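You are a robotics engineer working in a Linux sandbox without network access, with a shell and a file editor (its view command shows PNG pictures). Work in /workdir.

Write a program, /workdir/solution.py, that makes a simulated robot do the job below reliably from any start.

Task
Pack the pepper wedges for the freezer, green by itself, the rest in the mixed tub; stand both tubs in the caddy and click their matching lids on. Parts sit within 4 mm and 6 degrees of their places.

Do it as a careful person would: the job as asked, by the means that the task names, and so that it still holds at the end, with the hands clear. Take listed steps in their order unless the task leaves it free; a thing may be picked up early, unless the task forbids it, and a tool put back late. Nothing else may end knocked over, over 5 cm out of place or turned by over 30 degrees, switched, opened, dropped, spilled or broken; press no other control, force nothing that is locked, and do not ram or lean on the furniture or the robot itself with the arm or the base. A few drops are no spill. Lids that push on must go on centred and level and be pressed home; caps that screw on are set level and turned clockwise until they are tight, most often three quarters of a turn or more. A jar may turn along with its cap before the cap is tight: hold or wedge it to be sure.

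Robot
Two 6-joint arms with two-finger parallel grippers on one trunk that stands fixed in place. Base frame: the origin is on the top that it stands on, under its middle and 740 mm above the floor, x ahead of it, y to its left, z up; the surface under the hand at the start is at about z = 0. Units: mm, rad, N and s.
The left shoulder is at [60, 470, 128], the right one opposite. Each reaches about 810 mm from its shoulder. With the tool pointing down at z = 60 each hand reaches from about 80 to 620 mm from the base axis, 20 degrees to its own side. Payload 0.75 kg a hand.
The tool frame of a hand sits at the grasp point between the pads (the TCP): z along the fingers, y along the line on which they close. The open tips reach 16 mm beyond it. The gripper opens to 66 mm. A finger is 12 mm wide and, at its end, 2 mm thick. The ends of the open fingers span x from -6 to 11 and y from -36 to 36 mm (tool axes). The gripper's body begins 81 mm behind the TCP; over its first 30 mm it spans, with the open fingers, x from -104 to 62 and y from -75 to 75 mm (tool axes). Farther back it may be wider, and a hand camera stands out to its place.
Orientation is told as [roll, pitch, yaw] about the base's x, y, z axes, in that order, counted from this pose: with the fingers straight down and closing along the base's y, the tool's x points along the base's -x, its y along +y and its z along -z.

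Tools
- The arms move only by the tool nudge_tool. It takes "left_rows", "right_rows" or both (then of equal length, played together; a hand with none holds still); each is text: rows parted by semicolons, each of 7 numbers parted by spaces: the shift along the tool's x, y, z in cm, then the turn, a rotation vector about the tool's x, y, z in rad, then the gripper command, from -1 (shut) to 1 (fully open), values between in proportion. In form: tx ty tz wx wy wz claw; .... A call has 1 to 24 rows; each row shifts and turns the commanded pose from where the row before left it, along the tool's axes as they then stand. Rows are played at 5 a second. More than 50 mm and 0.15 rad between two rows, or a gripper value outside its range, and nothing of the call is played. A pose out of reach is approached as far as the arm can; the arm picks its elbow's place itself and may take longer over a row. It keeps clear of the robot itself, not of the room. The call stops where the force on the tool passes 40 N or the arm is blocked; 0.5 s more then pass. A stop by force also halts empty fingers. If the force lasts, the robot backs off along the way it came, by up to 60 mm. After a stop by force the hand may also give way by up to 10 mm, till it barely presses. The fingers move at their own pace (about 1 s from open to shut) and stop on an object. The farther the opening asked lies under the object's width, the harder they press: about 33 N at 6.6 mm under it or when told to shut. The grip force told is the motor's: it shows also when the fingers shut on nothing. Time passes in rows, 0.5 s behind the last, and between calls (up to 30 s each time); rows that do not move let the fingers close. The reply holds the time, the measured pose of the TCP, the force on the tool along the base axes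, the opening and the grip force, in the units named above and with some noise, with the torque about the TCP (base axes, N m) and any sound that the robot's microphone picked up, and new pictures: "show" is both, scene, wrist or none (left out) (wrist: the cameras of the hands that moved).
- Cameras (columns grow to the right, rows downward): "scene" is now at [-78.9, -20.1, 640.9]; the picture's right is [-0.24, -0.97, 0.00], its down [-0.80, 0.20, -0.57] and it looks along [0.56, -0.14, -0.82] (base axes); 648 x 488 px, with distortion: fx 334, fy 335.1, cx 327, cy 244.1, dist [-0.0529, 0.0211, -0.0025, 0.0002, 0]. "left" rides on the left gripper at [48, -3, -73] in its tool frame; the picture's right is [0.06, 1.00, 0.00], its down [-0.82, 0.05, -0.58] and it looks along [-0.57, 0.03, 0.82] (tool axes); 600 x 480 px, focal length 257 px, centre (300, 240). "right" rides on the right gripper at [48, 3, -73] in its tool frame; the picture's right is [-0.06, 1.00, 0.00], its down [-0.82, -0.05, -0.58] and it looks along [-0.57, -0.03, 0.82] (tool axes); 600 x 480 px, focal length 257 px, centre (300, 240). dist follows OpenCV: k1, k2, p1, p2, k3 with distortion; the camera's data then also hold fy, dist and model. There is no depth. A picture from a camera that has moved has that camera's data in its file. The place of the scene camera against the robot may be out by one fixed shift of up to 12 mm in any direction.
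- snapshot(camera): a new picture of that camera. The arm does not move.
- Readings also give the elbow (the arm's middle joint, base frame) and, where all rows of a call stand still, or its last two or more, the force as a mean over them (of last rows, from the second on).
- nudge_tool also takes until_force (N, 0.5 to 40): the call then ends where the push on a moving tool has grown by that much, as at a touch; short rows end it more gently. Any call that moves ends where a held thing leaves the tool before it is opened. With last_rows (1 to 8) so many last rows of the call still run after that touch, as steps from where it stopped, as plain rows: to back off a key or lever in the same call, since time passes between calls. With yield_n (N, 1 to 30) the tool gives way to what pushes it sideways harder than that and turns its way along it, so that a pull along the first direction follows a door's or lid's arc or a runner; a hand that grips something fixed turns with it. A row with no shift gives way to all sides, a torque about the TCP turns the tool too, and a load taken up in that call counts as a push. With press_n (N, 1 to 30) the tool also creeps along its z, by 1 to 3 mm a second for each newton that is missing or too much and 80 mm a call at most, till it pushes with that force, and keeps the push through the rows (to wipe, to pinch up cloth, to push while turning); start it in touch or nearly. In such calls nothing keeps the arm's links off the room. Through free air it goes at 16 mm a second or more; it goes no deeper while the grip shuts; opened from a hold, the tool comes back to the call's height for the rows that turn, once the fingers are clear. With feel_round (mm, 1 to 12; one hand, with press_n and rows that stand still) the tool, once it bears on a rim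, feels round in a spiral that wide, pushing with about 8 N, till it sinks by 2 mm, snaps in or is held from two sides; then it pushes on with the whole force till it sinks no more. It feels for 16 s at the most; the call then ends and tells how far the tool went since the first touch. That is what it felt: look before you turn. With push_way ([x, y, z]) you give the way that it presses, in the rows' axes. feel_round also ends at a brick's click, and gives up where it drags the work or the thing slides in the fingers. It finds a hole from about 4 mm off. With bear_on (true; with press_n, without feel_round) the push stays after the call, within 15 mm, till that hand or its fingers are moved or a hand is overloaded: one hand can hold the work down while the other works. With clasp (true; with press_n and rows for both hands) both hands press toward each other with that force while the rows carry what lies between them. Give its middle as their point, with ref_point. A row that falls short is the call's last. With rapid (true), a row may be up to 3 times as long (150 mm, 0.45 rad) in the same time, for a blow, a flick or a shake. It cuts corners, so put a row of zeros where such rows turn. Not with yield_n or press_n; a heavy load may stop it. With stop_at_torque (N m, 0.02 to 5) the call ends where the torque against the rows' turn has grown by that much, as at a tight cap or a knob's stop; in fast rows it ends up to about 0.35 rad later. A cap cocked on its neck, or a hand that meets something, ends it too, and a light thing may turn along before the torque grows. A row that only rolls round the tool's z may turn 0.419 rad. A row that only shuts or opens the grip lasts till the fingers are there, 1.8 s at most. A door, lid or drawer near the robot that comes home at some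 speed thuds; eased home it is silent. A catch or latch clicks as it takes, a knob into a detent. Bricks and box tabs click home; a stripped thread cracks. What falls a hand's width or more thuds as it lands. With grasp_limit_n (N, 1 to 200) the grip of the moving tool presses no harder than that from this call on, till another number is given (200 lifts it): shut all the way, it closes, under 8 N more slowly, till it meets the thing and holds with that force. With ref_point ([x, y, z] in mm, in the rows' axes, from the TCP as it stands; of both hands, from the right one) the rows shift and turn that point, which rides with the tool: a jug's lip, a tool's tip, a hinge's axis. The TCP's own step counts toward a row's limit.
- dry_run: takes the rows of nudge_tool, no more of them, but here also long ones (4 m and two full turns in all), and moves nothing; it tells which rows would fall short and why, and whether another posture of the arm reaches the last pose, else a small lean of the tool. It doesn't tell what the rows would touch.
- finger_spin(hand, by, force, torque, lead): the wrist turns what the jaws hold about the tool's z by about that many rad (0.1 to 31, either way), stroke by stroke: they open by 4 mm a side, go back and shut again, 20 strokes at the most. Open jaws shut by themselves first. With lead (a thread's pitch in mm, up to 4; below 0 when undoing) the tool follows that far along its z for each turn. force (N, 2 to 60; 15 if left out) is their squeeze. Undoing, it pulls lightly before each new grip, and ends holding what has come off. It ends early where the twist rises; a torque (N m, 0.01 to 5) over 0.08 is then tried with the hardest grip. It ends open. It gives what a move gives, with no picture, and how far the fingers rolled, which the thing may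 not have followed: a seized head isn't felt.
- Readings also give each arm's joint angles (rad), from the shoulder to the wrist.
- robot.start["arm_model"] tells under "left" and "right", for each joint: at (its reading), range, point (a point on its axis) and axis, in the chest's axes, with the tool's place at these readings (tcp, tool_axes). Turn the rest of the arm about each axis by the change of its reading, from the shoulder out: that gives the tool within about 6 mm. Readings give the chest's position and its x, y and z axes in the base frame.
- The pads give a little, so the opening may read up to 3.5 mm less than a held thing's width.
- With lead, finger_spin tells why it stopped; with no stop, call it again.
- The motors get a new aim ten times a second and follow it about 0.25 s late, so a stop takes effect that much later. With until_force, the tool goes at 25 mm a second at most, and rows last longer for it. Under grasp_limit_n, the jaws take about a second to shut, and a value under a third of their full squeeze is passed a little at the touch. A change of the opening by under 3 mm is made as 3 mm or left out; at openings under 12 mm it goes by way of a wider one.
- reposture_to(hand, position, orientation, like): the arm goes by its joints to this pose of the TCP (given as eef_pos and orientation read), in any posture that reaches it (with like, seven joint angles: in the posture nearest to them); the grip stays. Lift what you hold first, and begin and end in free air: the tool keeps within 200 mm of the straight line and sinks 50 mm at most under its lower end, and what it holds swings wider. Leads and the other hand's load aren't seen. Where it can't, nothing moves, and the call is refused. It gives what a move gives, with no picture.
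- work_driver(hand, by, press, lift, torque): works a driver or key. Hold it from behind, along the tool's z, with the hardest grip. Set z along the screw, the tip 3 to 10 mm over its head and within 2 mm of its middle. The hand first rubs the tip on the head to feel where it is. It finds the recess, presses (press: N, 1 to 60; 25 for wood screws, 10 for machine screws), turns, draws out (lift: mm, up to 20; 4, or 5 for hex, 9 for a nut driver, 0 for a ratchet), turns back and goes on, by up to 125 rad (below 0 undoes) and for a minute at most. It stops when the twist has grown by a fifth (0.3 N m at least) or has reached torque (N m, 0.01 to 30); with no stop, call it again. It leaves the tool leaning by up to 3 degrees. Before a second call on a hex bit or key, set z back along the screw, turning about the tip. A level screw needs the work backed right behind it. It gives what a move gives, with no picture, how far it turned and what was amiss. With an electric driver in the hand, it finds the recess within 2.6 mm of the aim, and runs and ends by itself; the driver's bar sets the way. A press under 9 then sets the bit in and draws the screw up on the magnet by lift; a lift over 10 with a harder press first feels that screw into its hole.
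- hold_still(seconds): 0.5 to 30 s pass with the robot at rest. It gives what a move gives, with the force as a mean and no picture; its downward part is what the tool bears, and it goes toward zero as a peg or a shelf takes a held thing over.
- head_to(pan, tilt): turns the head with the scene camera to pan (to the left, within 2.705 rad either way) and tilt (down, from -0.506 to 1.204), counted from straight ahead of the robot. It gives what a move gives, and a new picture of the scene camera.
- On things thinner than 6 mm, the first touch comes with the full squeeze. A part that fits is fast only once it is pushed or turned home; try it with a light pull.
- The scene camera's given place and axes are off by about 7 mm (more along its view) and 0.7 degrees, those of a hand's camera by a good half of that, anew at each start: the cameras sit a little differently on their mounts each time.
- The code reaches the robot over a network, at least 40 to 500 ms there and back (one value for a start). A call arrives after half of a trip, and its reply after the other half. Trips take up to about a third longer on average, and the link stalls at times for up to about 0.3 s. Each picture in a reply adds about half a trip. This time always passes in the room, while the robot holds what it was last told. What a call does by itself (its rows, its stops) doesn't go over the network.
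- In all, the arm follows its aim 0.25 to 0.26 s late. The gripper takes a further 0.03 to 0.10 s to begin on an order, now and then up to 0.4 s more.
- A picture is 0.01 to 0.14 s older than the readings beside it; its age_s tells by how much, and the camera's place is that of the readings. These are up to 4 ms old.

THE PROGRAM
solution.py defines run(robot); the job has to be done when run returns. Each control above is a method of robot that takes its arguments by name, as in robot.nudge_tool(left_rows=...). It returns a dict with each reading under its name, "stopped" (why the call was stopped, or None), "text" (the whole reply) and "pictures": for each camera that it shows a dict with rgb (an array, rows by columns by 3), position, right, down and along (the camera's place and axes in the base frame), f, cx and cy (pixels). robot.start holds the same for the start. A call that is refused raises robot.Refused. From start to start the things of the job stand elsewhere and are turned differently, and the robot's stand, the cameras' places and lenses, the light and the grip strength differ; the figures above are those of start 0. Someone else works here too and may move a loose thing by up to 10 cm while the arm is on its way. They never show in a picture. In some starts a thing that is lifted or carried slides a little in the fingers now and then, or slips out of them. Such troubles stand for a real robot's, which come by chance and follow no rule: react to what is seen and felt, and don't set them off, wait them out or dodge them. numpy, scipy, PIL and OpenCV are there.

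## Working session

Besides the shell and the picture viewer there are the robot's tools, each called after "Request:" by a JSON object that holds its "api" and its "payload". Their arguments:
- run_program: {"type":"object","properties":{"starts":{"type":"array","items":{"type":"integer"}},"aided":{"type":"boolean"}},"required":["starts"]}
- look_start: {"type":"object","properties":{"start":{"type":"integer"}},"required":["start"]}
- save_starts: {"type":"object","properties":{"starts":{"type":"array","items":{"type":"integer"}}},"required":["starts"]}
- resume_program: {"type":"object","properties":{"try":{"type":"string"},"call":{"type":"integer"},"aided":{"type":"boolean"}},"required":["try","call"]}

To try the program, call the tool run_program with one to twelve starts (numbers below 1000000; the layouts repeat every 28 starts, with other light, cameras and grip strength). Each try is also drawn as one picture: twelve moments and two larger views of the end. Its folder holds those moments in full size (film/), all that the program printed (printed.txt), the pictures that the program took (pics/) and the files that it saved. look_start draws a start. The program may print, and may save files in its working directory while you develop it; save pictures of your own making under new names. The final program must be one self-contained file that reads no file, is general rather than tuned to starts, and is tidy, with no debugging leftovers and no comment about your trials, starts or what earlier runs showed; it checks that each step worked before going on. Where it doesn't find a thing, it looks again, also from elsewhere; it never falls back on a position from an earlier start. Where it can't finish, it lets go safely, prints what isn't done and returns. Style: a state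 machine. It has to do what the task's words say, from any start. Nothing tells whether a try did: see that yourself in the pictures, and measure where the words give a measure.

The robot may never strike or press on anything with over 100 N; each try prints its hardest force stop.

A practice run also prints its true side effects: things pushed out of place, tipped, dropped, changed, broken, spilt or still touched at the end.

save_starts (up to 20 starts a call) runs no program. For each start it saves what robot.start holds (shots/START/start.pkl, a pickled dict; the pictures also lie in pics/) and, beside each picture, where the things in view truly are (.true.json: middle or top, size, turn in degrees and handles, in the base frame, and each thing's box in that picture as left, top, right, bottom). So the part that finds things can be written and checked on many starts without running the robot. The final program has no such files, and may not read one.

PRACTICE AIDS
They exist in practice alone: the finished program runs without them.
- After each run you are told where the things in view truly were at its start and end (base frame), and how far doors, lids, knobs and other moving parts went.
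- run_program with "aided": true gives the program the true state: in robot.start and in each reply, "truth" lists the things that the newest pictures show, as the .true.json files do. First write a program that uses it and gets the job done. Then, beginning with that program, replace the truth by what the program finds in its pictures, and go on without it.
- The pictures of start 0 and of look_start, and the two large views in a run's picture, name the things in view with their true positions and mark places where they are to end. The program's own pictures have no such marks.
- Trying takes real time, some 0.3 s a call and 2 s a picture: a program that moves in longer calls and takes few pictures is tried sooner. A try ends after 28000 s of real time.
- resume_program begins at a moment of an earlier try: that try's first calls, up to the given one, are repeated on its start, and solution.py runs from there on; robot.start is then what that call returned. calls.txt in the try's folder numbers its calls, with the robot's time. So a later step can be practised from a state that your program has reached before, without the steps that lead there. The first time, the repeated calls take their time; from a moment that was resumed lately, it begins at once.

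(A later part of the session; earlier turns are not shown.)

```bash
cd /workdir && cat build.sh && cat src/20_arm.py
```

```text
#!/bin/bash
# build.sh [extra files]: solution.py = src parts (+ extras)
cd /workdir; cat src/[0-9]*.py "$@" > solution.py; python3 -m py_compile solution.py

# ----------------------------------------------------------------------------- arms

DOWN = np.diag([-1.0, 1.0, -1.0])
TIP = 16.0          # from the TCP to the fingertips
PAD = 3.0           # the pads' middle along the tool's x
FULL_OPENING = 66.0
WRIST = 200.0       # from the TCP back to the wrist
SPAN = 585.0        # from the shoulder to the wrist, with the elbow still a little bent
NEAREST = 140.0     # from the base joint's axis to the wrist
MOST_LEAN = 0.85
INWARD_LIMIT = 1.31     # how far the base joint turns toward the trunk
STRAIGHT_ELBOW = 0.35   # the elbow's reading under which the arm is all but fully stretched
# By how much friction makes each joint trail and its load makes it sag: rad, and rad for each mm of reach.
DEAD_BAND, DEAD_BAND_RISE = vec(3.5, 8.0, 8.5, 3.5, 5.0, 4.5) / 1e3, vec(0, 28, 0, 0, 0, 0) / 1e6
SAG_RISE = vec(0, -45, 0, 0, 0, 0) / 1e6


class Setback(Exception):
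    """A step did not work."""


def hand_axes(yaw, lean=(0, 0, 0)):
    """Fingers down and leaned by a rotation vector; then turned till the hand's camera looks along yaw."""
    return about_z(yaw) @ turn(lean) @ DOWN


def yaw_and_lean(axes):
    lean = swing(-UP, axes[:, 2])
    yaw = bearing((lean.T @ axes @ DOWN)[:, 0])
    return yaw, about_z(-yaw) @ turn_of(lean)


def finger_edges(opening, side):
    """A finger's two tip corners, and the ways from them along its outer and inner edge."""
    y = side * (opening / 2 + 0.2)
    return vec(8.2, y, TIP), vec(-2.1, y, TIP), vec(0.19, side * 0.47, -1), vec(-0.345, side * 0.09, -1)


def finger_marks(opening):
    rows, end, flank = [], np.linspace(0.2, 0.8, 6)[:, None], np.linspace(3, 22, 10)[:, None]
    for side in (-1, 1):
        a, b, outer, inner = finger_edges(opening, side)
        rows += [marks(a + (b - a) * end, b - a, [0, -side, 0], LIGHT, 0.6),
                 marks(a + outer * flank, outer, [1, 0, 0.5], LIGHT, 0.6),
                 marks(b + inner * flank, inner, [0, -side, 0], LIGHT, 0.6)]
    return np.vstack(rows)


class Link:
    """The robot and its latest readings."""

    def __init__(self, robot):
        self.robot, self.now, self.clicked = robot, robot.start, False

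    def call(self, name, **arguments):
        reply = getattr(self.robot, name)(**arguments)
        if "left_eef_pos" in reply:
            self.now = reply
        self.clicked |= any(word in str(reply.get("heard")) for word in ("snap", "click"))
        return reply


class Arm:
    """One arm with its gripper and camera. Its poses are corrected for the tilt, turn and height by
    which the readings are seen to be out, and its moves lead each joint by that joint's dead band."""

    def __init__(self, link, side):
        self.link, self.side = link, side
        start, self.used = link.now, [0, 1, 3, 4, 5, 6]
        model, chest = start["arm_model"][side], vec(start["chest position"])
        self.zero = vec(model["at"])[self.used]
        self.points = np.array(model["point"])[self.used] + chest
        self.axes = unit(np.array(model["axis"])[self.used])
        self.rest = Pose(model["tcp"] + chest, turn(turn_of(np.array(model["tool_axes"]).T)))
        self.shoulder = self.points[1]
        self.slack, self.claw, self.sightings, self.yaw_error = np.zeros(6), 1.0, [], 0.0
        first = View(start["pictures"][side])
        self.given_mount, self.wood = self.read_pose.inv() * first.camera, first.wood
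        self.mount, self.mount_merit = self.given_mount, 0.0
        self.calibrate(start["pictures"][side])

    def reading(self, name):
        return self.link.now[f"{self.side}_{name}"]

    @property
    def read_pose(self):
        return Pose(self.reading("eef_pos"), Rotation.from_euler("xyz", self.reading("orientation")).as_matrix() @ DOWN)

    @property
    def pose(self):
        return self.corrected(self.read_pose)

    @property
    def opening(self):
        return self.reading("gripper_width")

    def corrected(self, pose, way=1):
        """The true pose for one that is read; with way -1 the other way round."""
        if not self.sightings:
            return pose
        table = np.array(self.sightings)
        weights = table[:, 2] / (apart(table, pose.p) ** 2 + 80 ** 2) ** 2
        *tilt, rise = weights @ table[:, 3:] / weights.sum()
        error = about_z(self.yaw_error) @ turn(about_z(self.outward(pose.p)) @ tilt)
        return Pose(pose.p + way * rise * UP, (error if way > 0 else error.T) @ pose.R)

    def forward(self, joints):
        """The tool's pose at these joint angles, and its Jacobian."""
        chain, axes, points = Pose([0, 0, 0]), [], []
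        for axis, point, angle in zip(self.axes, self.points, joints - self.zero):
            axes.append(chain.R @ axis)
            points.append(chain.of(point))
            spin = turn(axis * angle)
            chain = chain * Pose(point - spin @ point, spin)
        pose = chain * self.rest
        return pose, np.vstack([np.cross(axes, pose.p - np.array(points)).T, np.array(axes).T])

    def inverse(self, goal, joints):
        for _ in range(30):
            pose, jacobian = self.forward(joints)
            miss = vec(goal.p - pose.p, turn_of(goal.R @ pose.R.T))
            if np.abs(miss).max() < 1e-4:
                break
            step = np.linalg.lstsq(jacobian, miss, rcond=None)[0]
            joints = joints + step / max(1, np.abs(step).max() / 0.2)
        return joints

    def joints(self):
        return self.inverse(self.read_pose, vec(self.reading("joint angles"))[self.used])

    def outward(self, p):
        return bearing(p - self.shoulder)

    def twist(self, pose):
        """About how far the last joint is from the middle of its range."""
        return wrap(yaw_and_lean(pose.R)[0] - self.yaw_error - self.outward(pose.p - WRIST * pose.R[:, 2]))

    def overtwisted(self, pose):
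        """Close to the arm's own base the hand has less room to turn."""
        return abs(self.twist(pose)) > (1.7 if apart(pose.of([0, 0, -WRIST]), self.shoulder) < 240 else 2.8)

    def excess(self, pose, margin=0.0):
        """The level shift by which the wrist lies outside the room that it can get to, less a margin."""
        wrist = self.corrected(pose, -1).of([0, 0, -WRIST]) - self.shoulder
        inward = -np.sign(self.shoulder[1])
        fence = heading(inward * (INWARD_LIMIT + np.pi / 2))
        allowed = (wrist - max(wrist @ fence + margin / 3, 0) * fence) * [1, 1, 0]
        farthest = np.sqrt(max((SPAN - margin) ** 2 - wrist[2] ** 2, 0))
        return wrist * [1, 1, 0] - unit(allowed) * np.clip(norm(allowed), NEAREST, farthest)

    def within_reach(self, pose, margin=20.0):
        """The pose, leaned about its TCP as far as the arm needs to get there."""
        for _ in range(12):
            excess = self.excess(pose, margin)
            if norm(excess) < 0.05 or pose.lean > 0.9:
                break
            pose = Pose(pose.p, swing(pose.R[:, 2], WRIST * pose.R[:, 2] + excess) @ pose.R)
        return pose

    def strain(self, pose):
        """A cost for how awkward a pose is for the arm."""
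        return 0.12 * self.twist(pose) ** 2 + 50 * self.overtwisted(pose) + (norm(self.excess(pose, 20)) / 9) ** 2

    def detour(self, pose):
        """A cost for turning the hand from where it is to a pose."""
        return min(abs(self.twist(pose) - self.twist(self.pose)) + norm(yaw_and_lean(pose.R)[1] - yaw_and_lean(self.pose.R)[1]), 0.3) / 0.5

    def between(self, begin, end, shares):
        """Poses at these shares of a straight line, the last joint keeping within its range."""
        (yaw, lean), (last_yaw, last_lean) = yaw_and_lean(begin.R), yaw_and_lean(end.R)
        untwist = self.twist(end) - self.twist(begin)
        sweep = wrap(last_yaw - yaw - untwist) + untwist
        return [Pose(begin.p + (end.p - begin.p) * s, hand_axes(yaw + sweep * s, lean + (last_lean - lean) * s)) for s in shares]

    def line(self, begin, end, pace):
        """One pose for each row from begin to end, setting off and arriving gently."""
        angle = 2 * norm(turn_of(begin.R.T @ self.between(begin, end, [0.5])[0].R))
        count = int(np.ceil(max(norm(end.p - begin.p) / pace, angle / 0.12, 1)))
        shares = np.r_[0.3, np.arange(1, count), count - 0.3, count] / count if count > 1 else [1.0]
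        return [self.within_reach(pose, -2) for pose in self.between(begin, end, shares)]

    def play(self, rows, **options):
        for first in range(0, len(rows), 24):
            text = "; ".join(" ".join(f"{v:.4f}" for v in vec(row, self.claw)) for row in rows[first:first + 24])
            reply = self.link.call("nudge_tool", **{f"{self.side}_rows": text}, **options)
            if reply["stopped"]:
                break
        return reply

    def lag(self, pose, slack):
        """By how much the joints trail their command at a pose. slack, from -1 to 1, is each one's place in its dead band."""
        reach = apart(pose.of([0, 0, -WRIST / 2]), self.shoulder)
        return slack * (DEAD_BAND + DEAD_BAND_RISE * reach) + SAG_RISE * reach

    def follow(self, goals, pace=40.0):
        """One pass along straight lines through the goals, at pace mm a row."""
        if goals[-1].lean > MOST_LEAN or self.within_reach(goals[-1], -2).lean > MOST_LEAN:
            raise Setback(f"a place is out of the {self.side} hand's reach")
        joints, slack, rows, path = self.joints(), self.slack, [], [self.pose]
        for goal in goals:
            if goal is goals[-1] or norm(goal.p - path[-1].p) > 4 or norm(goal.R - path[-1].R) > 0.1:
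                path += self.line(path[-1], goal, pace)
        told = self.forward(joints + self.lag(path[0], slack))[0]
        for pose in path[1:]:
            ahead = self.inverse(self.corrected(pose, -1), joints)
            slack = slack + np.minimum(np.abs(ahead - joints) / 0.003, 1) * (np.sign(ahead - joints) - slack)
            aim = self.forward(ahead + self.lag(pose, slack))[0]
            if norm(aim.p - pose.p) > 70:
                raise Setback(f"the {self.side} arm has no way to a place")
            joints, step, told = ahead, told.inv() * aim, aim
            spin = turn_of(step.R)
            parts = int(np.ceil(max(norm(step.p) / 49, norm(spin) / 0.148, 1e-6)))
            rows += [vec(turn(-spin * k / parts) @ step.p / 10, spin) / parts for k in range(parts)]
        reply = self.play(rows + [np.zeros(6)] * (2 if len(rows) < 3 else 1))
        if reply["stopped"]:
            self.slack = np.zeros(6)
            raise Setback(f"the {self.side} hand {reply['stopped']}")
        if norm(self.pose.p - path[-1].p) > 50:
            raise Setback(f"the {self.side} hand has not followed")
        band = self.lag(path[-1], 1) - self.lag(path[-1], 0)
        self.slack = np.clip(slack + 0.7 * (joints - self.joints()) / band, -1.4, 1.4)

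    def bend(self):
        """Draws a stretched arm in by its joints, since along a straight line its elbow may give the wrong way."""
        joints, place = self.reading("joint angles"), self.read_pose.p
        if joints[3] < STRAIGHT_ELBOW:
            nearer = vec((self.shoulder + 400 * heading(self.outward(place)))[:2], max(place[2], 220))
            self.link.call("reposture_to", hand=self.side, position=nearer.tolist(), orientation=[0, 0, self.reading("orientation")[2]],
                           like=[joints[0], 0.1, 0, 1.4, 0, 1.6, joints[6]])
            self.slack = np.zeros(6)

    def miss(self, goal):
        """How far the tool is from a goal, a degree counting as 1.5 mm and the way along the fingers as a third."""
        return max(norm(goal.inv().of(self.pose.p) * [1, 1, 1 / 3]), 86 * norm(turn_of(self.pose.R @ goal.R.T)))

    def settle(self, goal, within, pace=20.0):
        """Moves till the tool is this close to a goal. It does not turn back for having come a little too far."""
        for _ in range(5):
            beyond = np.clip(goal.inv().of(self.pose.p)[2], 0, 3 * within - 1)
            if self.miss(goal) > within:
                self.follow([goal * Pose([0, 0, beyond])], pace)
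        if self.miss(goal) > within + 6:
            raise Setback(f"the {self.side} hand does not get to its place")

    def lower(self, goal):
        """Comes down on a goal in steps, so that no joint has to turn back, centring as it goes."""
        for height in (14, 9, 5, 2, 0, 0, 0):
            if height < 2 or self.pose.p[2] > goal.p[2] + height + 2:
                self.follow([goal.shifted(height * UP)], 8)
            if self.pose.p[2] < goal.p[2] + 3 and apart(self.pose.p, goal.p) < 0.8:
                break

    def land(self, goal, leeway=0.0):
        """Goes the last stretch along the fingers, stopping short first so as not to overshoot.
        It may meet something by so much leeway before the goal."""
        for short in (4, 0):
            off = goal.inv().of(self.pose.p)
            if off[2] < -short - 1.5 or norm(off[:2]) > 2:
                self.follow([goal * Pose([0, 0, max(off[2], -short)])], 8 + short)
            if goal.inv().of(self.pose.p)[2] < -max(short + 6.5, leeway):
                raise Setback(f"the {self.side} hand has come down on something")

    def touch(self, force=1, seconds=1):
        """Bears just lightly on what is under the hand, taking its push off or creeping down to it."""
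        self.press(force, seconds)
        self.slack = np.zeros(6)

    def rise(self, by, pace=20.0):
        self.follow([self.pose.shifted(by * UP)], pace)

    def spread(self, opening):
        """Sets the opening that the fingers take during the next move."""
        self.claw = 2 * min(opening, FULL_OPENING) / FULL_OPENING - 1

    def grip(self, opening, limit=None):
        self.spread(opening)
        self.play([np.zeros(6)] * 2, **({"grasp_limit_n": limit} if limit else {}))
        return self.opening

    def press(self, force, seconds):
        """Creeps straight down till it pushes with this force."""
        self.play([np.zeros(6)] * int(5 * seconds), press_n=force, push_way=[float(v) for v in -self.pose.R[2]])

    def calibrate(self, picture):
        """Finds from the fingers in a picture how the camera truly sits on the hand."""
        if self.mount_merit > 0.9:
            return
        view, rows = View(picture, self.given_mount), finger_marks(self.opening)
        for x, y in ((0, 0), (-5, -4), (-5, 4), (5, -4), (5, 4), (0, 7), (0, -7)):
            fit = fit_outline(view, lambda eye: rows, Pose([x, y, 0]), [4, 4, 4, 0.005, 0.005, 0.005], (12, 8, 5, 3, 2))
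            if fit.merit > max(self.mount_merit, 0.6):
                self.mount, self.mount_merit = fit.pose.inv() * self.given_mount, fit.merit

    def look(self):
        """A picture of the hand's camera with the fingers masked."""
        picture = self.link.call("snapshot", camera=self.side)["pictures"][self.side]
        if self.opening > 30:
            self.calibrate(picture)
        view = View(picture, wood=self.wood)
        view.read = view.camera * self.given_mount.inv()
        self.place(view)
        known = any(apart(sighting, view.read.p) < 130 for sighting in self.sightings)
        view.slack = (20, 20, 4, 0.02, 0.02, 0.1) if known else (20, 20, 8, 0.04, 0.04, 0.1)
        for side in (-1, 1):
            a, b, outer, inner = finger_edges(self.opening, side)
            view.hide(view.tool.of([a, b, a + 60 * outer, b + 60 * inner, b + 90 * inner, a + 60 * outer - [80, 0, 0]]), 4)
        return view

    def place(self, view):
        view.tool = self.corrected(view.read)
        view.camera = view.tool * self.mount

    def level(self, view, fit):
        """Learns from a thing that stands on the top how the readings are out here.
        Corrects the view by that, and gives the thing's pose in it."""
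        from_tool = view.tool.inv() * fit.pose
        seen = view.read * from_tool
        upright = swing(seen.R[:, 2], UP)
        rise = -(view.read.p + upright @ (seen.p - view.read.p))[2]
        if abs(rise) < 14 and norm(turn_of(upright)) < 0.16:
            trust = 1 / (fit.errors[3:5] @ fit.errors[3:5] + 0.005 ** 2)
            self.sightings.append(vec(view.read.p[:2], trust, about_z(-self.outward(view.read.p)) @ turn_of(upright), rise))
            self.place(view)
        return view.tool * from_tool
```

```bash
cd /workdir && cat src/70_job.py
```

```text
# ----------------------------------------------------------------------------- the job

WEDGES_EACH = 3         # by the leaflet
HEAD_PANS, HEAD_TILT = (-0.2, -0.65, 0.3), 0.95
SOFT_GRIP, FIRM_GRIP = 6, 200
WEDGE_LEEWAY = 10.5     # a fingertip may come down on the board's edge
MOST_STEPS, MOST_SEARCHES, MOST_TRIES = 200, 3, 7


def camera_error(view, places, pixels):
    """The shift and turn of a camera under which known places fall on their pixels."""
    given = view.camera

    def error(change):
        return Pose(12 * change[:3], turn(0.014 * change[3:]))

    def misses(change):
        view.camera = given * error(change)
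        return np.r_[(view.project(places) - pixels).ravel() / 2, change / 1.5]

    change = least_squares(misses, np.zeros(6), loss="soft_l1").x
    view.camera = given
    return error(change)


class Load:
    """What a hand holds: the thing, its pose in the hand's axes, and the width at which it was gripped."""

    def __init__(self, thing, held, width):
        self.thing, self.held, self.width = thing, held, width
        self.is_wedge, self.setbacks = isinstance(thing, Wedge), 0

    @property
    def points(self):
        return self.held.of(WEDGE_SKIN if self.is_wedge else self.thing.hull)


class Job:
    """The state machine. Each state is a method that does one step, checks it and gives the next state."""

    def __init__(self, robot):
        self.link = Link(robot)
        self.left, self.right = Arm(self.link, "left"), Arm(self.link, "right")
        self.table = Table([self.left.shoulder, self.right.shoulder])
        self.arm, self.load, self.wedge, self.colour = self.right, None, None, GREEN
        self.packed = {colour: 0 for colour in COLOURS}
        self.tries = []         # where the taking of a wedge has been tried in vain, and along which line
        self.handovers = []     # where the left hand has laid wedges down for the right one
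        self.unmeasured = [self.table.board, self.table.caddy, *self.table.tubs.values()]
        self.scene_error, self.landmarks = None, []
        self.lid_hand, self.lid_pitch = None, 0.0
        self.surveyed, self.searches = False, 0

    def run(self):
        """Steps through the states. When the steps run out it withdraws, if it can with an empty hand."""
        state = self.survey
        for steps_left in range(MOST_STEPS, 0, -1):
            if steps_left <= (2 if self.load else 8):
                state = self.withdraw
            try:
                state = state()
            except (Setback, self.link.robot.Refused, np.linalg.LinAlgError, cv2.error) as trouble:
                print(f"Setback: {trouble}")
                state = self.recover
            if not state:
                break
        self.report()

    # ------------------------------------------------------------------------- moving and looking

    @property
    def points(self):
        """Points round the working hand and its load."""
        opening = max(self.arm.opening, (self.arm.claw + 1) * FULL_OPENING / 2)
        return np.vstack([hand_points(opening)] + ([self.load.points] if self.load else []))

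    @property
    def carried(self):
        return [self.load.thing] if self.load else []

    def travel(self, goal):
        hazards = self.table.hazards(self.load.thing) if self.load and self.load.is_wedge else ()
        self.arm.follow(self.table.route(self.arm, goal, self.points, self.carried, hazards), 30 if self.load else 45)

    def park(self):
        home = Pose([280, np.sign(self.arm.shoulder[1]) * 490, 260], hand_axes(0))
        self.arm.bend()
        if self.arm.miss(home) > 30:
            self.travel(home)

    def use(self, arm):
        """Makes an arm the working one, the other being out of its way."""
        self.arm = self.left if arm is self.right else self.right
        self.park()
        self.arm = arm

    def look(self):
        view = self.arm.look()
        self.table.hide_leaflets(view)
        if self.load and self.load.is_wedge:
            view.hide(view.tool.of(self.load.points), 14)
        return view

    def look_from_above(self, place, height, aside=0.0):
        self.travel(viewpoint(self.arm, self.table, place, height, self.points, self.carried, aside))
        return self.look()

    def sight(self, view, thing):
        """Notes a thing's pose from a hand's picture. Tells whether it shows, and close enough to be exact."""
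        fit = thing.find(view)
        if not fit:
            return False
        if apart(fit.pose.p, view.tool.p) > 85:
            thing.note(view, fit)
            return False
        if thing.askew:
            floor = float(self.table.floor(fit.pose.p))
            thing.move_to(fit.pose)
            if fit.pose.lean < 0.07 and abs(fit.pose.p[2] - floor) < 6:
                thing.put(standing(fit.pose.of(thing.middle * UP), floor, fit.pose.yaw))
        else:
            thing.move_to((fit.pose if thing.z else self.arm.level(view, fit)).upright(thing.middle))
        return True

    def inspect(self, thing, height):
        """Goes above a thing, following it if it has been moved, and gives the picture that shows it."""
        higher = 0
        for _ in range(4):
            place = thing.pose.p
            view = self.look_from_above(place, height + higher + 45 * thing.askew, higher / 30)
            if self.sight(view, thing):
                return view
            higher = 0 if apart(place, thing.pose.p) > 10 else higher + 40
        raise self.miss_of(thing)

    def miss_of(self, thing):
        if thing.base:
            thing.lose(thing.pose)
        return Setback(f"the {thing.name} is not where it was")

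    def approach(self, update, plan, standoff, leeway=0.0):
        """Takes the open hand to the grasp that plan() gives, once it still holds after
        update(view) has had a picture from just before it. Gives that grasp."""
        for looks in range(5):
            grasp = plan()
            if looks and self.arm.miss(grasp * Pose([0, 0, -standoff])) < 12:
                self.arm.follow([grasp * Pose([0, 0, -standoff / 2])], 20)
                self.arm.settle(grasp * Pose([0, 0, -standoff / 2]), 2.8)
                self.arm.land(grasp, leeway)
                return grasp
            self.travel(grasp * Pose([0, 0, -standoff]))
            update(self.look())
        raise Setback("the grasp keeps shifting")

    def take(self, thing, grasp, least, most):
        """Lifts a thing clear, if the fingers have shut on it at a likely width."""
        self.surveyed = False
        if not least < self.arm.opening < most:
            raise Setback(f"the fingers have shut at {self.arm.opening:.0f} mm")
        hand = Pose(vec(grasp.p[:2], self.arm.pose.p[2]), grasp.R)
        self.load = Load(thing, hand.inv() * thing.pose, self.arm.opening)
        self.arm.rise(30, 12)
        self.check_load()

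    def check_load(self):
        if self.arm.opening < self.load.width / 3:
            raise Setback("the load has slipped out")

    def refit_load(self, view):
        """Measures how the load lies in the fingers. It can slide and turn only in the plane of the pads."""
        load, view = self.load, copy.copy(view)
        view.camera = self.arm.mount
        guesses = [load.held.shifted(slid * UP) for slid in (-4, 0, 5, 10)]
        fit = best_fit(view, load.thing.shape, guesses, 0.2, (4, 1.5, 6, 0.03, 0.1, 0.01))
        if fit:
            load.held = fit.pose

    def let_go(self, spare, rise):
        """Opens a little, lest the fingertips drag what they touch, and wider as the hand draws back."""
        opening = self.arm.opening
        self.arm.grip(opening + 8)
        self.load = None
        self.arm.spread(opening + spare)
        self.arm.follow([self.arm.pose * Pose([0, 0, -rise])], 15)

    # ------------------------------------------------------------------------- states: finding things

    def survey(self):
        """Finds everything with the head's camera, both hands out of the way."""
        table = self.table
        self.use(self.right)
        self.park()
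        missing, wedges = [thing for thing in table.things if not thing.base], None
        for pan in HEAD_PANS:
            picture = self.link.call("head_to", pan=pan, tilt=HEAD_TILT)["pictures"]["scene"]
            if not self.unmeasured and not self.scene_error:
                self.register(View(picture))
            view = View(picture)
            view.camera = view.camera * (self.scene_error or Pose([0, 0, 0]))
            found = find_leaflets(view)
            table.leaflets = found + [old for old in table.leaflets if all(apart(old.p, new.p) > 300 for new in found)]
            table.hide_leaflets(view)
            for thing in list(missing):
                fit = thing.find(view)
                if fit:
                    thing.note(view, fit)
                    missing.remove(thing)
            for lid in table.lids.values():
                if lid.base and table.caddy not in missing and not lid.fills_place(view):
                    lid.lose(lid.pose)
            if wedges is None:
                wedges = [wedge for wedge in table.loose_wedges(view) if table.lies_on_top(view, wedge)]
            if table.leaflets and not missing:
                break
        table.wedges, self.surveyed = wedges, True
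        for thing in missing:
            thing.askew = thing in table.vessels and bool(thing.pose)
        if any(not thing.pose for thing in table.things[1:]):
            return self.search if self.searches < MOST_SEARCHES else self.withdraw
        return self.choose if self.scene_error else self.measure

    def register(self, view):
        """Compares the head's picture with what the hands have measured. The hands are the better
        judges of places and the head of turns, so each corrects the other."""
        self.table.hide_leaflets(view)
        pairs = []
        for thing, pose, arm in self.landmarks:
            fit = thing.find(view)
            if fit and apart(pose.p, fit.pose.p) < 45:
                pairs.append((pose.p, view.project(fit.pose.p)))
                turned = wrap(fit.pose.yaw - pose.yaw, np.pi)
                if isinstance(thing, Slab) and abs(turned) < 0.16:
                    arm.yaw_error = turned
        self.scene_error = camera_error(view, *map(np.array, zip(*pairs))) if pairs else Pose([0, 0, 0])

    def measure(self):
        """Looks at the large things from close by, which also shows how the arms' readings are out."""
        while self.unmeasured:
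            thing = self.unmeasured.pop(0)
            if thing.pose:
                self.use(self.left if thing is self.table.board else self.right)
                self.inspect(thing, 135)
                self.landmarks.append((thing, thing.pose, self.arm))
        return self.survey

    def search(self):
        """Looks for what is missing from all over the table, with the hands' cameras."""
        table, self.searches = self.table, self.searches + 1
        for arm, places in ((self.left, ((200, 280), (380, 200), (200, 60))),
                            (self.right, ((200, -80), (380, -100), (250, -300), (460, -450)))):
            self.use(arm)
            arm.spread(FULL_OPENING)
            for place in places:
                view = self.look_from_above(vec(place, 0), 160 + 30 * self.searches, 0.8 * (self.searches - 1))
                for thing in table.things:
                    fit = not thing.pose and thing.find(view)
                    if fit:
                        thing.note(view, fit)
                table.wedges += [wedge for wedge in table.loose_wedges(view) if wedge.whole and apart(wedge.p, view.tool.p) < 220
                                 and table.lies_on_top(view, wedge) and all(apart(wedge.p, other.p) > 35 for other in table.wedges)]
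        return self.choose if self.scene_error else self.survey

    def failed_at(self, place):
        return [line for there, line in self.tries if apart(there, place) < 25]

    def needs_relay(self, place):
        """Whether a wedge at a place is one for the left hand to bring nearer to the right one."""
        return (lean_needed(self.right, place) > max(0.07, lean_needed(self.left, place) + 0.03)
                and all(apart(place, spot) > 25 for spot in self.handovers))

    def choose(self):
        """Picks the next step: the wedges first, then the tubs, then the lids."""
        table = self.table
        wedges = [wedge for wedge in table.wedges if not table.lids[wedge.colour].base and len(self.failed_at(wedge.p)) < MOST_TRIES]
        if wedges:
            far = [wedge for wedge in wedges if self.needs_relay(wedge.p)]
            direct = [wedge for wedge in wedges if wedge not in far]
            relay = far and (not direct or self.arm is self.left and self.relay_spot(3.5) is not None)
            self.wedge = max(far if relay else direct,
                             key=lambda wedge: table.room(wedge.p * [1, 1, 0], [wedge]) - 40 * len(self.failed_at(wedge.p)))
            self.use(self.left if relay else self.right)
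            return self.pick_wedge
        if not self.surveyed:
            return self.survey
        if min(self.packed.values()) < WEDGES_EACH and self.searches < 2 and not table.caddy.riders:
            return self.search
        self.use(self.right)
        for self.colour in COLOURS:
            if not table.tubs[self.colour].base:
                return self.pick_tub
        for self.colour in COLOURS:
            if not table.lids[self.colour].base:
                return self.sight_lid
        return self.withdraw

    # ------------------------------------------------------------------------- states: wedges

    def pick_wedge(self):
        arm, table = self.arm, self.table
        failed, line, plans = self.failed_at(self.wedge.p), np.zeros(3), itertools.count()
        self.tries.append((self.wedge.p, line))

        def plan():
            grasp, opening = wedge_grasp(arm, table, self.wedge, failed, next(plans))
            line[:] = grasp.R[:, 1]
            arm.spread(opening)
            return grasp

        arm.spread(60)
        self.wedge.evidence = []
        self.recognise(self.look_from_above(self.wedge.p, 105, 0.8 * len(failed)))
        grasp = self.approach(self.recognise, plan, 42, WEDGE_LEEWAY)
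        table.wedges.remove(self.wedge)
        arm.press(2, 1.2)       # the floor is felt more surely than seen
        width = np.ptp(self.wedge.pose.of(WEDGE_SKIN) @ arm.pose.R[:, 1])
        for _ in range(2):
            if arm.grip(0, SOFT_GRIP) < width + 4:
                break
            arm.rise(2)     # the tips may drag on the floor
        self.take(self.wedge, grasp, 3.5, 39)
        self.tries.pop()
        return self.drop_wedge if arm is self.right else self.relay_wedge

    def recognise(self, view):
        """Finds the wanted wedge, those round it and the slab that it lies on or near in a hand's picture."""
        table, wanted = self.table, self.wedge
        slab = table.caddy if table.caddy.holds(wanted.p, 25) else table.board
        fit = slab.find(view)
        slab_shows = fit and fit.shown > 0.3 and fit.errors[:3].max() < 2
        if slab_shows:
            slab.move_to(standing(self.arm.level(view, fit).p, 0, fit.pose.yaw))
        seen = [wedge for wedge in table.loose_wedges(view) if wedge.whole and apart(wedge.p, wanted.p) < 130]
        table.wedges.remove(wanted)
        for wedge in seen:
            floor = table.floor(wedge.p + 9 * circle(8)[0]).mean()
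            wedge.fit(floor)
            if apart(wedge.p, wanted.p) < 13:
                wedge.fit(floor, wanted.evidence)
        seen = [wedge for wedge in seen if wedge.misfit < 2.5]
        table.wedges = [old for old in table.wedges if all(apart(old.p, new.p) > 22 for new in seen)] + seen
        self.wedge = min(seen, key=lambda wedge: apart(wedge.p, wanted.p) + 10 * (wedge.colour != wanted.colour), default=None)
        if not self.wedge or apart(self.wedge.p, wanted.p) > 35:
            raise Setback("a wedge is not where it was")
        if not slab_shows and len(self.wedge.evidence) > 1 and slab.pose and slab.holds(wanted.p, 40):
            slab.move_to(slab.pose.shifted((self.wedge.p - wanted.p) * [1, 1, 0]))      # both seem shifted alike

    def relay_spot(self, most_cost):
        """A free place that both arms reach, on the board if there is one, or None if each is too awkward."""
        spots = self.table.free_spots(34, self.carried)
        costs = sum(np.maximum(apart(spots, arm.shoulder) - 540, 0) / scale for arm, scale in ((self.right, 10), (self.left, 15)))
        costs = costs + np.maximum(205 - spots[:, 0], 0) / 12 + (spots[:, 2] == 0) + apart(spots, vec(250, 0)) / 100
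        return spots[np.argmin(costs)] if len(spots) and costs.min() < most_cost else None

    def lay_wedge(self, pose):
        """Lays the wedge on the floor under a pose of the hand."""
        goal = over_floor(self.table, pose, np.vstack([self.load.points, tip_points(self.load.width) + 3 * UP]), 1.5)
        self.travel(goal.shifted(25 * UP))
        self.arm.land(goal, WEDGE_LEEWAY)
        self.check_load()
        self.load.thing.p = goal.of(self.load.held.p)
        self.table.wedges.append(self.load.thing)
        self.let_go(14, 35)

    def relay_wedge(self):
        """Lays the wedge down where the right hand can take it, turned to suit that hand."""
        spot = self.relay_spot(12)
        if spot is None:
            raise Setback("there is no free place to hand a wedge over")
        self.handovers.append(spot)
        poses = [self.arm.within_reach(Pose(spot + 20 * UP, hand_axes(self.right.outward(spot) + yaw))) for yaw in (0, np.pi)]
        self.lay_wedge(min(poses, key=self.arm.strain))
        return self.choose

    def drop_wedge(self):
        arm, colour = self.arm, self.load.thing.colour
        tub = self.table.tubs[colour]
        before = tub.contents(self.inspect(tub, 125))
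        goal = release_in_tub(arm, self.table, tub, before, self.load.width + 8)
        arm.settle(goal * Pose([0, 0, -38]), 3.5)
        arm.follow([goal], 14)
        self.check_load()
        self.let_go(8, 125 - goal.p[2])
        view = self.look()
        self.sight(view, tub)
        if sum((apart(before, place) > 3.5).all() for place in tub.contents(view)) < 14:
            raise Setback(f"the wedge does not show in the {tub.name}")
        self.packed[colour] += 1
        return self.choose

    # ------------------------------------------------------------------------- states: tubs

    def in_well(self, tub):
        return not tub.askew and apart(self.table.caddy.wells, tub.pose.p).min() < 9 and abs(tub.pose.p[2] - WELL_FLOOR) < 7

    def pick_tub(self):
        arm, table, tub = self.arm, self.table, self.table.tubs[self.colour]

        def update(view):
            if not self.sight(view, tub):
                raise self.miss_of(tub)

        def plan():
            return easiest(arm, [(cost + 2.0 * (apart(inside, hand.of([PAD, 0, TIP])) < 18).any(), hand)
                                 for cost, hand in turned_options(arm, table, tub, tub.pose, hold)])

        arm.spread(40)
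        self.inspect(table.caddy, 135)
        inside = tub.contents(self.inspect(tub, 125))
        if self.in_well(tub):
            tub.put(standing(tub.pose.p, WELL_FLOOR), table.caddy)
            return self.choose
        ends = tub.pose, standing(table.caddy.well(self.colour), WELL_FLOOR)
        holds = [(8 * pitch ** 2, tub_hold(flip, pitch)) for flip in (-1, 1) for pitch in PITCHES]
        hold = cheapest([(cost + sum(cheapest(turned_options(arm, table, tub, end, hold))[0] for end in ends), hold)
                         for cost, hold in holds])[1]
        arm.spread(28)
        grasp = self.approach(update, plan, 45)
        arm.grip(0, FIRM_GRIP)
        self.take(tub, grasp, 0.7, 6)
        return self.set_tub

    def carry_to(self, place):
        """The pose of the hand in which its load stands at a place."""
        load = self.load
        return easiest(self.arm, turned_options(self.arm, self.table, load.thing,
                                                standing(place, place[2], (self.arm.pose * load.held).yaw), load.held.inv()))

    def set_tub(self):
        arm, caddy, tub = self.arm, self.table.caddy, self.load.thing
        for looks in range(5):
            goal = self.carry_to(caddy.well(tub.colour))
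            if looks and arm.miss(goal.shifted(34 * UP)) < 10:
                break
            self.travel(goal.shifted(34 * UP))
            view = self.look()
            self.refit_load(view)
            fit = caddy.refit(view, 0.17, (8, 8, 2, 0.012, 0.012, 0.05))
            if not fit:
                raise self.miss_of(caddy)
            caddy.move_to(fit.pose.upright(RING_HEIGHT / 2))
        arm.settle(goal.shifted(25 * UP), 1.8, 12)
        arm.follow([goal.shifted(4 * UP)], 8)
        arm.press(3, 1.4)
        self.check_load()
        if arm.pose.p[2] - goal.p[2] > 8:
            raise Setback(f"the {tub.name} does not sink into its well")
        tub.put(standing(caddy.well(tub.colour), WELL_FLOOR), caddy)
        self.let_go(18, 40)
        arm.spread(40)
        self.inspect(tub, 125)
        if not self.in_well(tub):
            raise self.miss_of(tub)
        return self.choose

    # ------------------------------------------------------------------------- states: lids

    def on_tub(self, lid, pose):
        return norm(pose.p - self.table.tubs[lid.colour].pose.of(LID_SEAT * UP)) < 14

    def sight_lid(self):
        """Finds the lid's handle, and a pitch of the hand that suits both taking it and pressing it on.
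        A lid that lies askew or in an awkward place is moved first."""
        arm, table, lid = self.arm, self.table, self.table.lids[self.colour]
        arm.spread(40)
        was_askew = lid.askew
        lid.align(self.inspect(lid, 95))
        if lid.clicked and self.on_tub(lid, lid.pose):
            lid.put(lid.pose.upright(lid.middle), table.tubs[lid.colour])
        if was_askew and not lid.askew:
            return self.choose
        taking = [(8 * pitch ** 2 + cheapest(lid_grasps(arm, table, lid, pitch))[0], pitch) for pitch in PITCHES]
        cost, self.lid_pitch = cheapest([(cost + cheapest(lid_seats(arm, table, table.tubs[self.colour], pitch))[0], pitch)
                                         for cost, pitch in taking])
        if lid.askew or not lid.moved and (cost > cheapest(taking)[0] + 9 or cheapest(taking)[0] > 9):
            self.lid_pitch, self.lid_hand, lid.moved = cheapest(taking)[1], None, True
            return self.pick_lid
        return self.sight_tub

    def sight_tub(self):
        """Measures the tub from the pose in which the hand will come back with the lid."""
        arm, tub = self.arm, self.table.tubs[self.colour]
        arm.spread(50)
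        for looks in range(5):
            hover = easiest(arm, lid_seats(arm, self.table, tub, self.lid_pitch)).shifted(28 * UP)
            if looks and arm.miss(hover) < 10:
                self.lid_hand = arm.pose
                return self.pick_lid
            self.travel(hover)
            if not self.sight(self.look(), tub):
                self.inspect(tub, 150)
        raise self.miss_of(tub)

    def pick_lid(self):
        arm, lid = self.arm, self.table.lids[self.colour]
        planned_at = lid.pose.p

        def update(view):
            if not self.sight(view, lid) or apart(lid.pose.p, planned_at) > 30:
                raise self.miss_of(lid)
            lid.align(view)

        def plan():
            return arm.within_reach(easiest(arm, lid_grasps(arm, self.table, lid, self.lid_pitch)), 0)

        arm.spread(34)
        grasp = self.approach(update, plan, 44)
        arm.grip(0, FIRM_GRIP)
        self.take(lid, grasp, 8, 16)
        return self.press_lid if self.lid_hand else self.put_down

    def press_lid(self):
        """Lowers the lid onto the tub and presses it home. If it rides on the rim, it is tried a little to each side."""
        arm, lid = self.arm, self.load.thing
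        tub = self.table.tubs[lid.colour]
        self.travel(self.lid_hand)
        for shift in [0 * UP, *(2.5 * circle(6)[0][[0, 3, 1, 4, 2, 5]])]:
            self.refit_load(self.look())
            seat = standing(tub.pose.p + shift, tub.pose.p[2] + LID_SEAT, (self.lid_hand * self.load.held).yaw)
            goal, self.link.clicked = seat * self.load.held.inv(), False
            arm.lower(goal.shifted(9 * UP))
            arm.follow([goal.shifted(2 * UP)], 5)
            self.check_load()
            for force, seconds, lowest, highest in ((5, 1, -4, 8), (15, 2, -4, 4), (28, 2, -4, 3)):
                if not self.link.clicked and lowest < arm.pose.p[2] - goal.p[2] < highest:
                    arm.press(force, seconds)
            sunk = goal.p[2] - arm.pose.p[2]
            arm.touch()
            if self.link.clicked:
                lid.put(seat, tub)
                lid.clicked = True
                self.let_go(14, 40)
                return self.check_lid
            arm.follow([goal.shifted(25 * UP)], 12)
            if sunk > 4:
                raise Setback(f"the {tub.name} is not under its lid")
        raise Setback(f"the {lid.name} does not click on")

    def check_lid(self):
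        lid = self.table.lids[self.colour]
        self.arm.spread(40)
        self.arm.follow([self.lid_hand.shifted(30 * UP)])
        fit = lid.refit(self.look(), lid.least, (20, 20, 20, 0.03, 0.03, 0.1))
        if not fit or not self.on_tub(lid, fit.pose):
            raise self.miss_of(lid)
        return self.choose

    # ------------------------------------------------------------------------- states: trouble, and the end

    def recover(self):
        """Puts down what the hand still holds, in a free place or else right where it is, and gets the hand clear."""
        arm, load, self.surveyed = self.arm, self.load, False
        if load and arm.grip(0) > load.width / 3:
            load.setbacks += 1
            if load.setbacks < 3:
                return self.put_down
            arm.touch(3, 5)
        if load and not load.is_wedge:
            load.thing.lose(arm.pose * load.held)
        if load or arm.pose.p[2] < 95:
            self.let_go(10, max(95 - arm.pose.p[2], 20))
        return self.survey

    def put_down(self):
        arm, table, load = self.arm, self.table, self.load
        spots = table.free_spots(34 if load.is_wedge else 70, self.carried)
        if not len(spots):
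            raise Setback("there is no free place to put a thing down")
        reach = apart(spots, arm.shoulder)
        awkward = np.abs(reach - np.clip(reach, 230, 500)) + np.maximum(200 - spots[:, 0], 0) + 5 * spots[:, 2]
        spot = spots[np.argmin(apart(spots, arm.pose.p) + 3 * awkward)]
        if load.is_wedge:
            self.lay_wedge(viewpoint(arm, table, spot, 20, self.points, self.carried))
        else:
            self.travel(self.carry_to(spot).shifted(35 * UP))
            self.refit_load(self.look())
            goal = self.carry_to(spot)
            arm.follow([goal.shifted(20 * UP), goal.shifted(4 * UP)], 10)
            arm.press(3, 1.4)
            load.thing.put(standing(spot, spot[2], (goal * load.held).yaw))
            self.let_go(14, 45)
        return self.survey

    def withdraw(self):
        """Lowers what is still held till it touches, lets go, and takes both hands away."""
        if self.load:
            self.arm.touch(3, 5)
            self.let_go(14, 45)
        self.use(self.right)
        self.park()

    def report(self):
        table = self.table
        undone = [f"{len(table.wedges)} wedges lie loose"] * bool(table.wedges)
        undone += [f"the {tub.name} is not in the caddy" for tub in table.tubs.values() if not tub.base]
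        undone += [f"the {lid.name} is not on" for lid in table.lids.values() if not lid.base]
        print("Not done: " + "; ".join(undone) if undone else "Done: no wedge lies loose; both tubs are in the caddy and shut.")
        for colour, count in self.packed.items():
            if count < WEDGES_EACH:
                print(f"Not confirmed: only {count} wedges were seen going into the {colour} tub.")


def run(robot):
    Job(robot).run()
```

```bash
cd /workdir && ls -d */ && ls -d tries/* 2>/dev/null | tail -8; cat dev/only_first.py; cat dev/hook.py | head -60
```

```text
__pycache__/
dev/
pics/
runs/
shots/
src/
start0/
tmp/


# ===== dev: stop after measuring =====
Job.choose=lambda self:None; Job.report=lambda self:None
_wrap(Arm,'bend',lambda self,r,b:_P('     bend',self.side,b,'->',self.reading('joint angles'),self.pose.p),lambda self:self.reading('joint angles'))


# ===== dev instrumentation (not part of the final program) =====
import pickle as _pk, time as _tm, traceback as _tb
np.set_printoptions(linewidth=200,suppress=True,precision=1)
_LOG=[]; _T={}; _VERB=True
def _P(*a):
    if _VERB: print(*a)
def _truth(name,near=None):
    c=[t for t in _T.get('now',[]) if name in t['name']]
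    if near is not None: c.sort(key=lambda t:apart(t['centre'],near))
    return c[0] if c else None
def _wrap(cls,name,after=None,before=None):
    f=getattr(cls,name)
    def g(self,*a,**k):
        b=before and before(self,*a,**k)
        r=f(self,*a,**k)
        if after: after(self,r,b,*a,**k)
        return r
    g.__name__=name; setattr(cls,name,g)
def _call(self,r,b,name,**k):
    _T['n']=_T.get('n',0)+1
    if _T['n']>700 or _tm.time()-_T.setdefault('t0',_tm.time())>3000: raise RuntimeError('dev cap')
    if r.get('truth'): _T['now']=r['truth']
    _LOG.append(dict(state=_T.get('state'),n=_T['n'],name=name,args=k,reply={a:v for a,v in r.items() if a!='pictures'}))
    if r.get('stopped') or r.get('heard'): _P('   !',_T['n'],name,r.get('stopped'),r.get('heard'))
_wrap(Link,'call',_call)
for _n in 'survey measure search pick_wedge relay_wedge drop_wedge pick_tub set_tub sight_lid sight_tub pick_lid press_lid check_lid recover put_down withdraw'.split():
    _wrap(Job,_n,before=lambda self,_n=_n:_T.update(state=_n) or print(f"[{_T.get('n',0)}] t={self.link.now['t']:.0f} {_n} {self.arm.side}",(self.wedge.colour,self.wedge.p) if _n=='pick_wedge' else ''))
def _follow(self,r,b,goals,*a,**k):
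    _LOG[-1]['follow']=(self.side,goals[-1].p,goals[-1].R,self.pose.p,self.pose.R,b)
    _P(f'     {_T["n"]} to',goals[-1].p,len(goals),'miss',self.pose.p-goals[-1].p,'%.1f'%np.degrees(norm(turn_of(self.pose.R@goals[-1].R.T))),'lean %.0f tw %.1f'%(np.degrees(goals[-1].lean),self.twist(goals[-1])),'F',self.reading('force'))
_wrap(Arm,'follow',_follow,lambda self,*a,**k:self.pose.p)
_wrap(Arm,'grip',lambda self,r,b,*a,**k:_P('     grip',a,r))
_wrap(Arm,'press',lambda self,r,b,*a:_P('     press',a,r,'moved',self.pose.p-b,'F',self.reading('force')),lambda self,*a:self.pose.p)
_wrap(Arm,'level',lambda self,r,b,view,fit,*a:_P('     level tilt',np.degrees(self.sightings[-1][3:6]),'rise %.1f'%self.sightings[-1][6],'trust %.0f'%(self.sightings[-1][2]/1000),'merit %.2f'%fit.merit))
def _sight(self,r,b,view,thing):
    t=_truth({'board':'board','caddy':'caddy'}.get(thing.name,'lid' if 'lid' in thing.name else thing.name.replace(' tub',' pepper tub')),thing.pose.p)
    _P('     sight',thing.name,r,thing.pose.p,t and thing.pose.p[:2]-t['centre'][:2],'merit %.2f'%(_T['fit'].merit if _T['fit'] else -1),'askew'*thing.askew)
_wrap(Job,'sight',_sight)
_wrap(Thing,'find',lambda self,r,b,view:_T.update(fit=r))
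_wrap(Caddy,'refit',lambda self,r,b,view,*a:_P('     caddy refit',r and (r.pose.p-self.pose.p,'%.2f'%r.merit)))
_wrap(Arm,'look',lambda self,r,b:_LOG[-1].update(look=dict(tool=(r.tool.p,r.tool.R),camera=(r.camera.p,r.camera.R),mm=self.mount_merit)))
def _rec(self,r,b,view):
    w=self.wedge; t=_truth('wedge',w.p)
    _P('     wedge',w.p,'axis z %.1f crown z %.1f misfit %.1f'%(w.pose.R[2,1],w.pose.R[2,2],w.misfit),t and (w.p-t['centre'],t['foot_top_z']))
_wrap(Job,'recognise',_rec)
def _refit(self,r,b,view):
    d=b.inv()*self.load.held; _P('     load shift',d.p,np.degrees(turn_of(d.R)))
_wrap(Job,'refit_load',_refit,lambda self,view:self.load.held)
def _survey(self,r,b):
    _P('     wedges',[(w.colour[0],*np.round(w.p[:2]).astype(int).tolist(),_truth('wedge',w.p) and int(apart(w.p,_truth('wedge',w.p)['centre']))) for w in self.table.wedges],'leaflets',[L.p[:2] for L in self.table.leaflets])
_wrap(Job,'survey',_survey)
import builtins as _bi
_OUT=[]
def print(*a):
    s=' '.join(map(str,a)); _OUT.append(s)
    if s.startswith(('Setback','Done','Not ','Traceback')): _bi.print(f"[{_T.get('n')} {_T.get('state')}]",s[:2000 if s[0]=='T' else 170])
def run(robot):
    t0=_tm.process_time(); job=Job(robot)
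```

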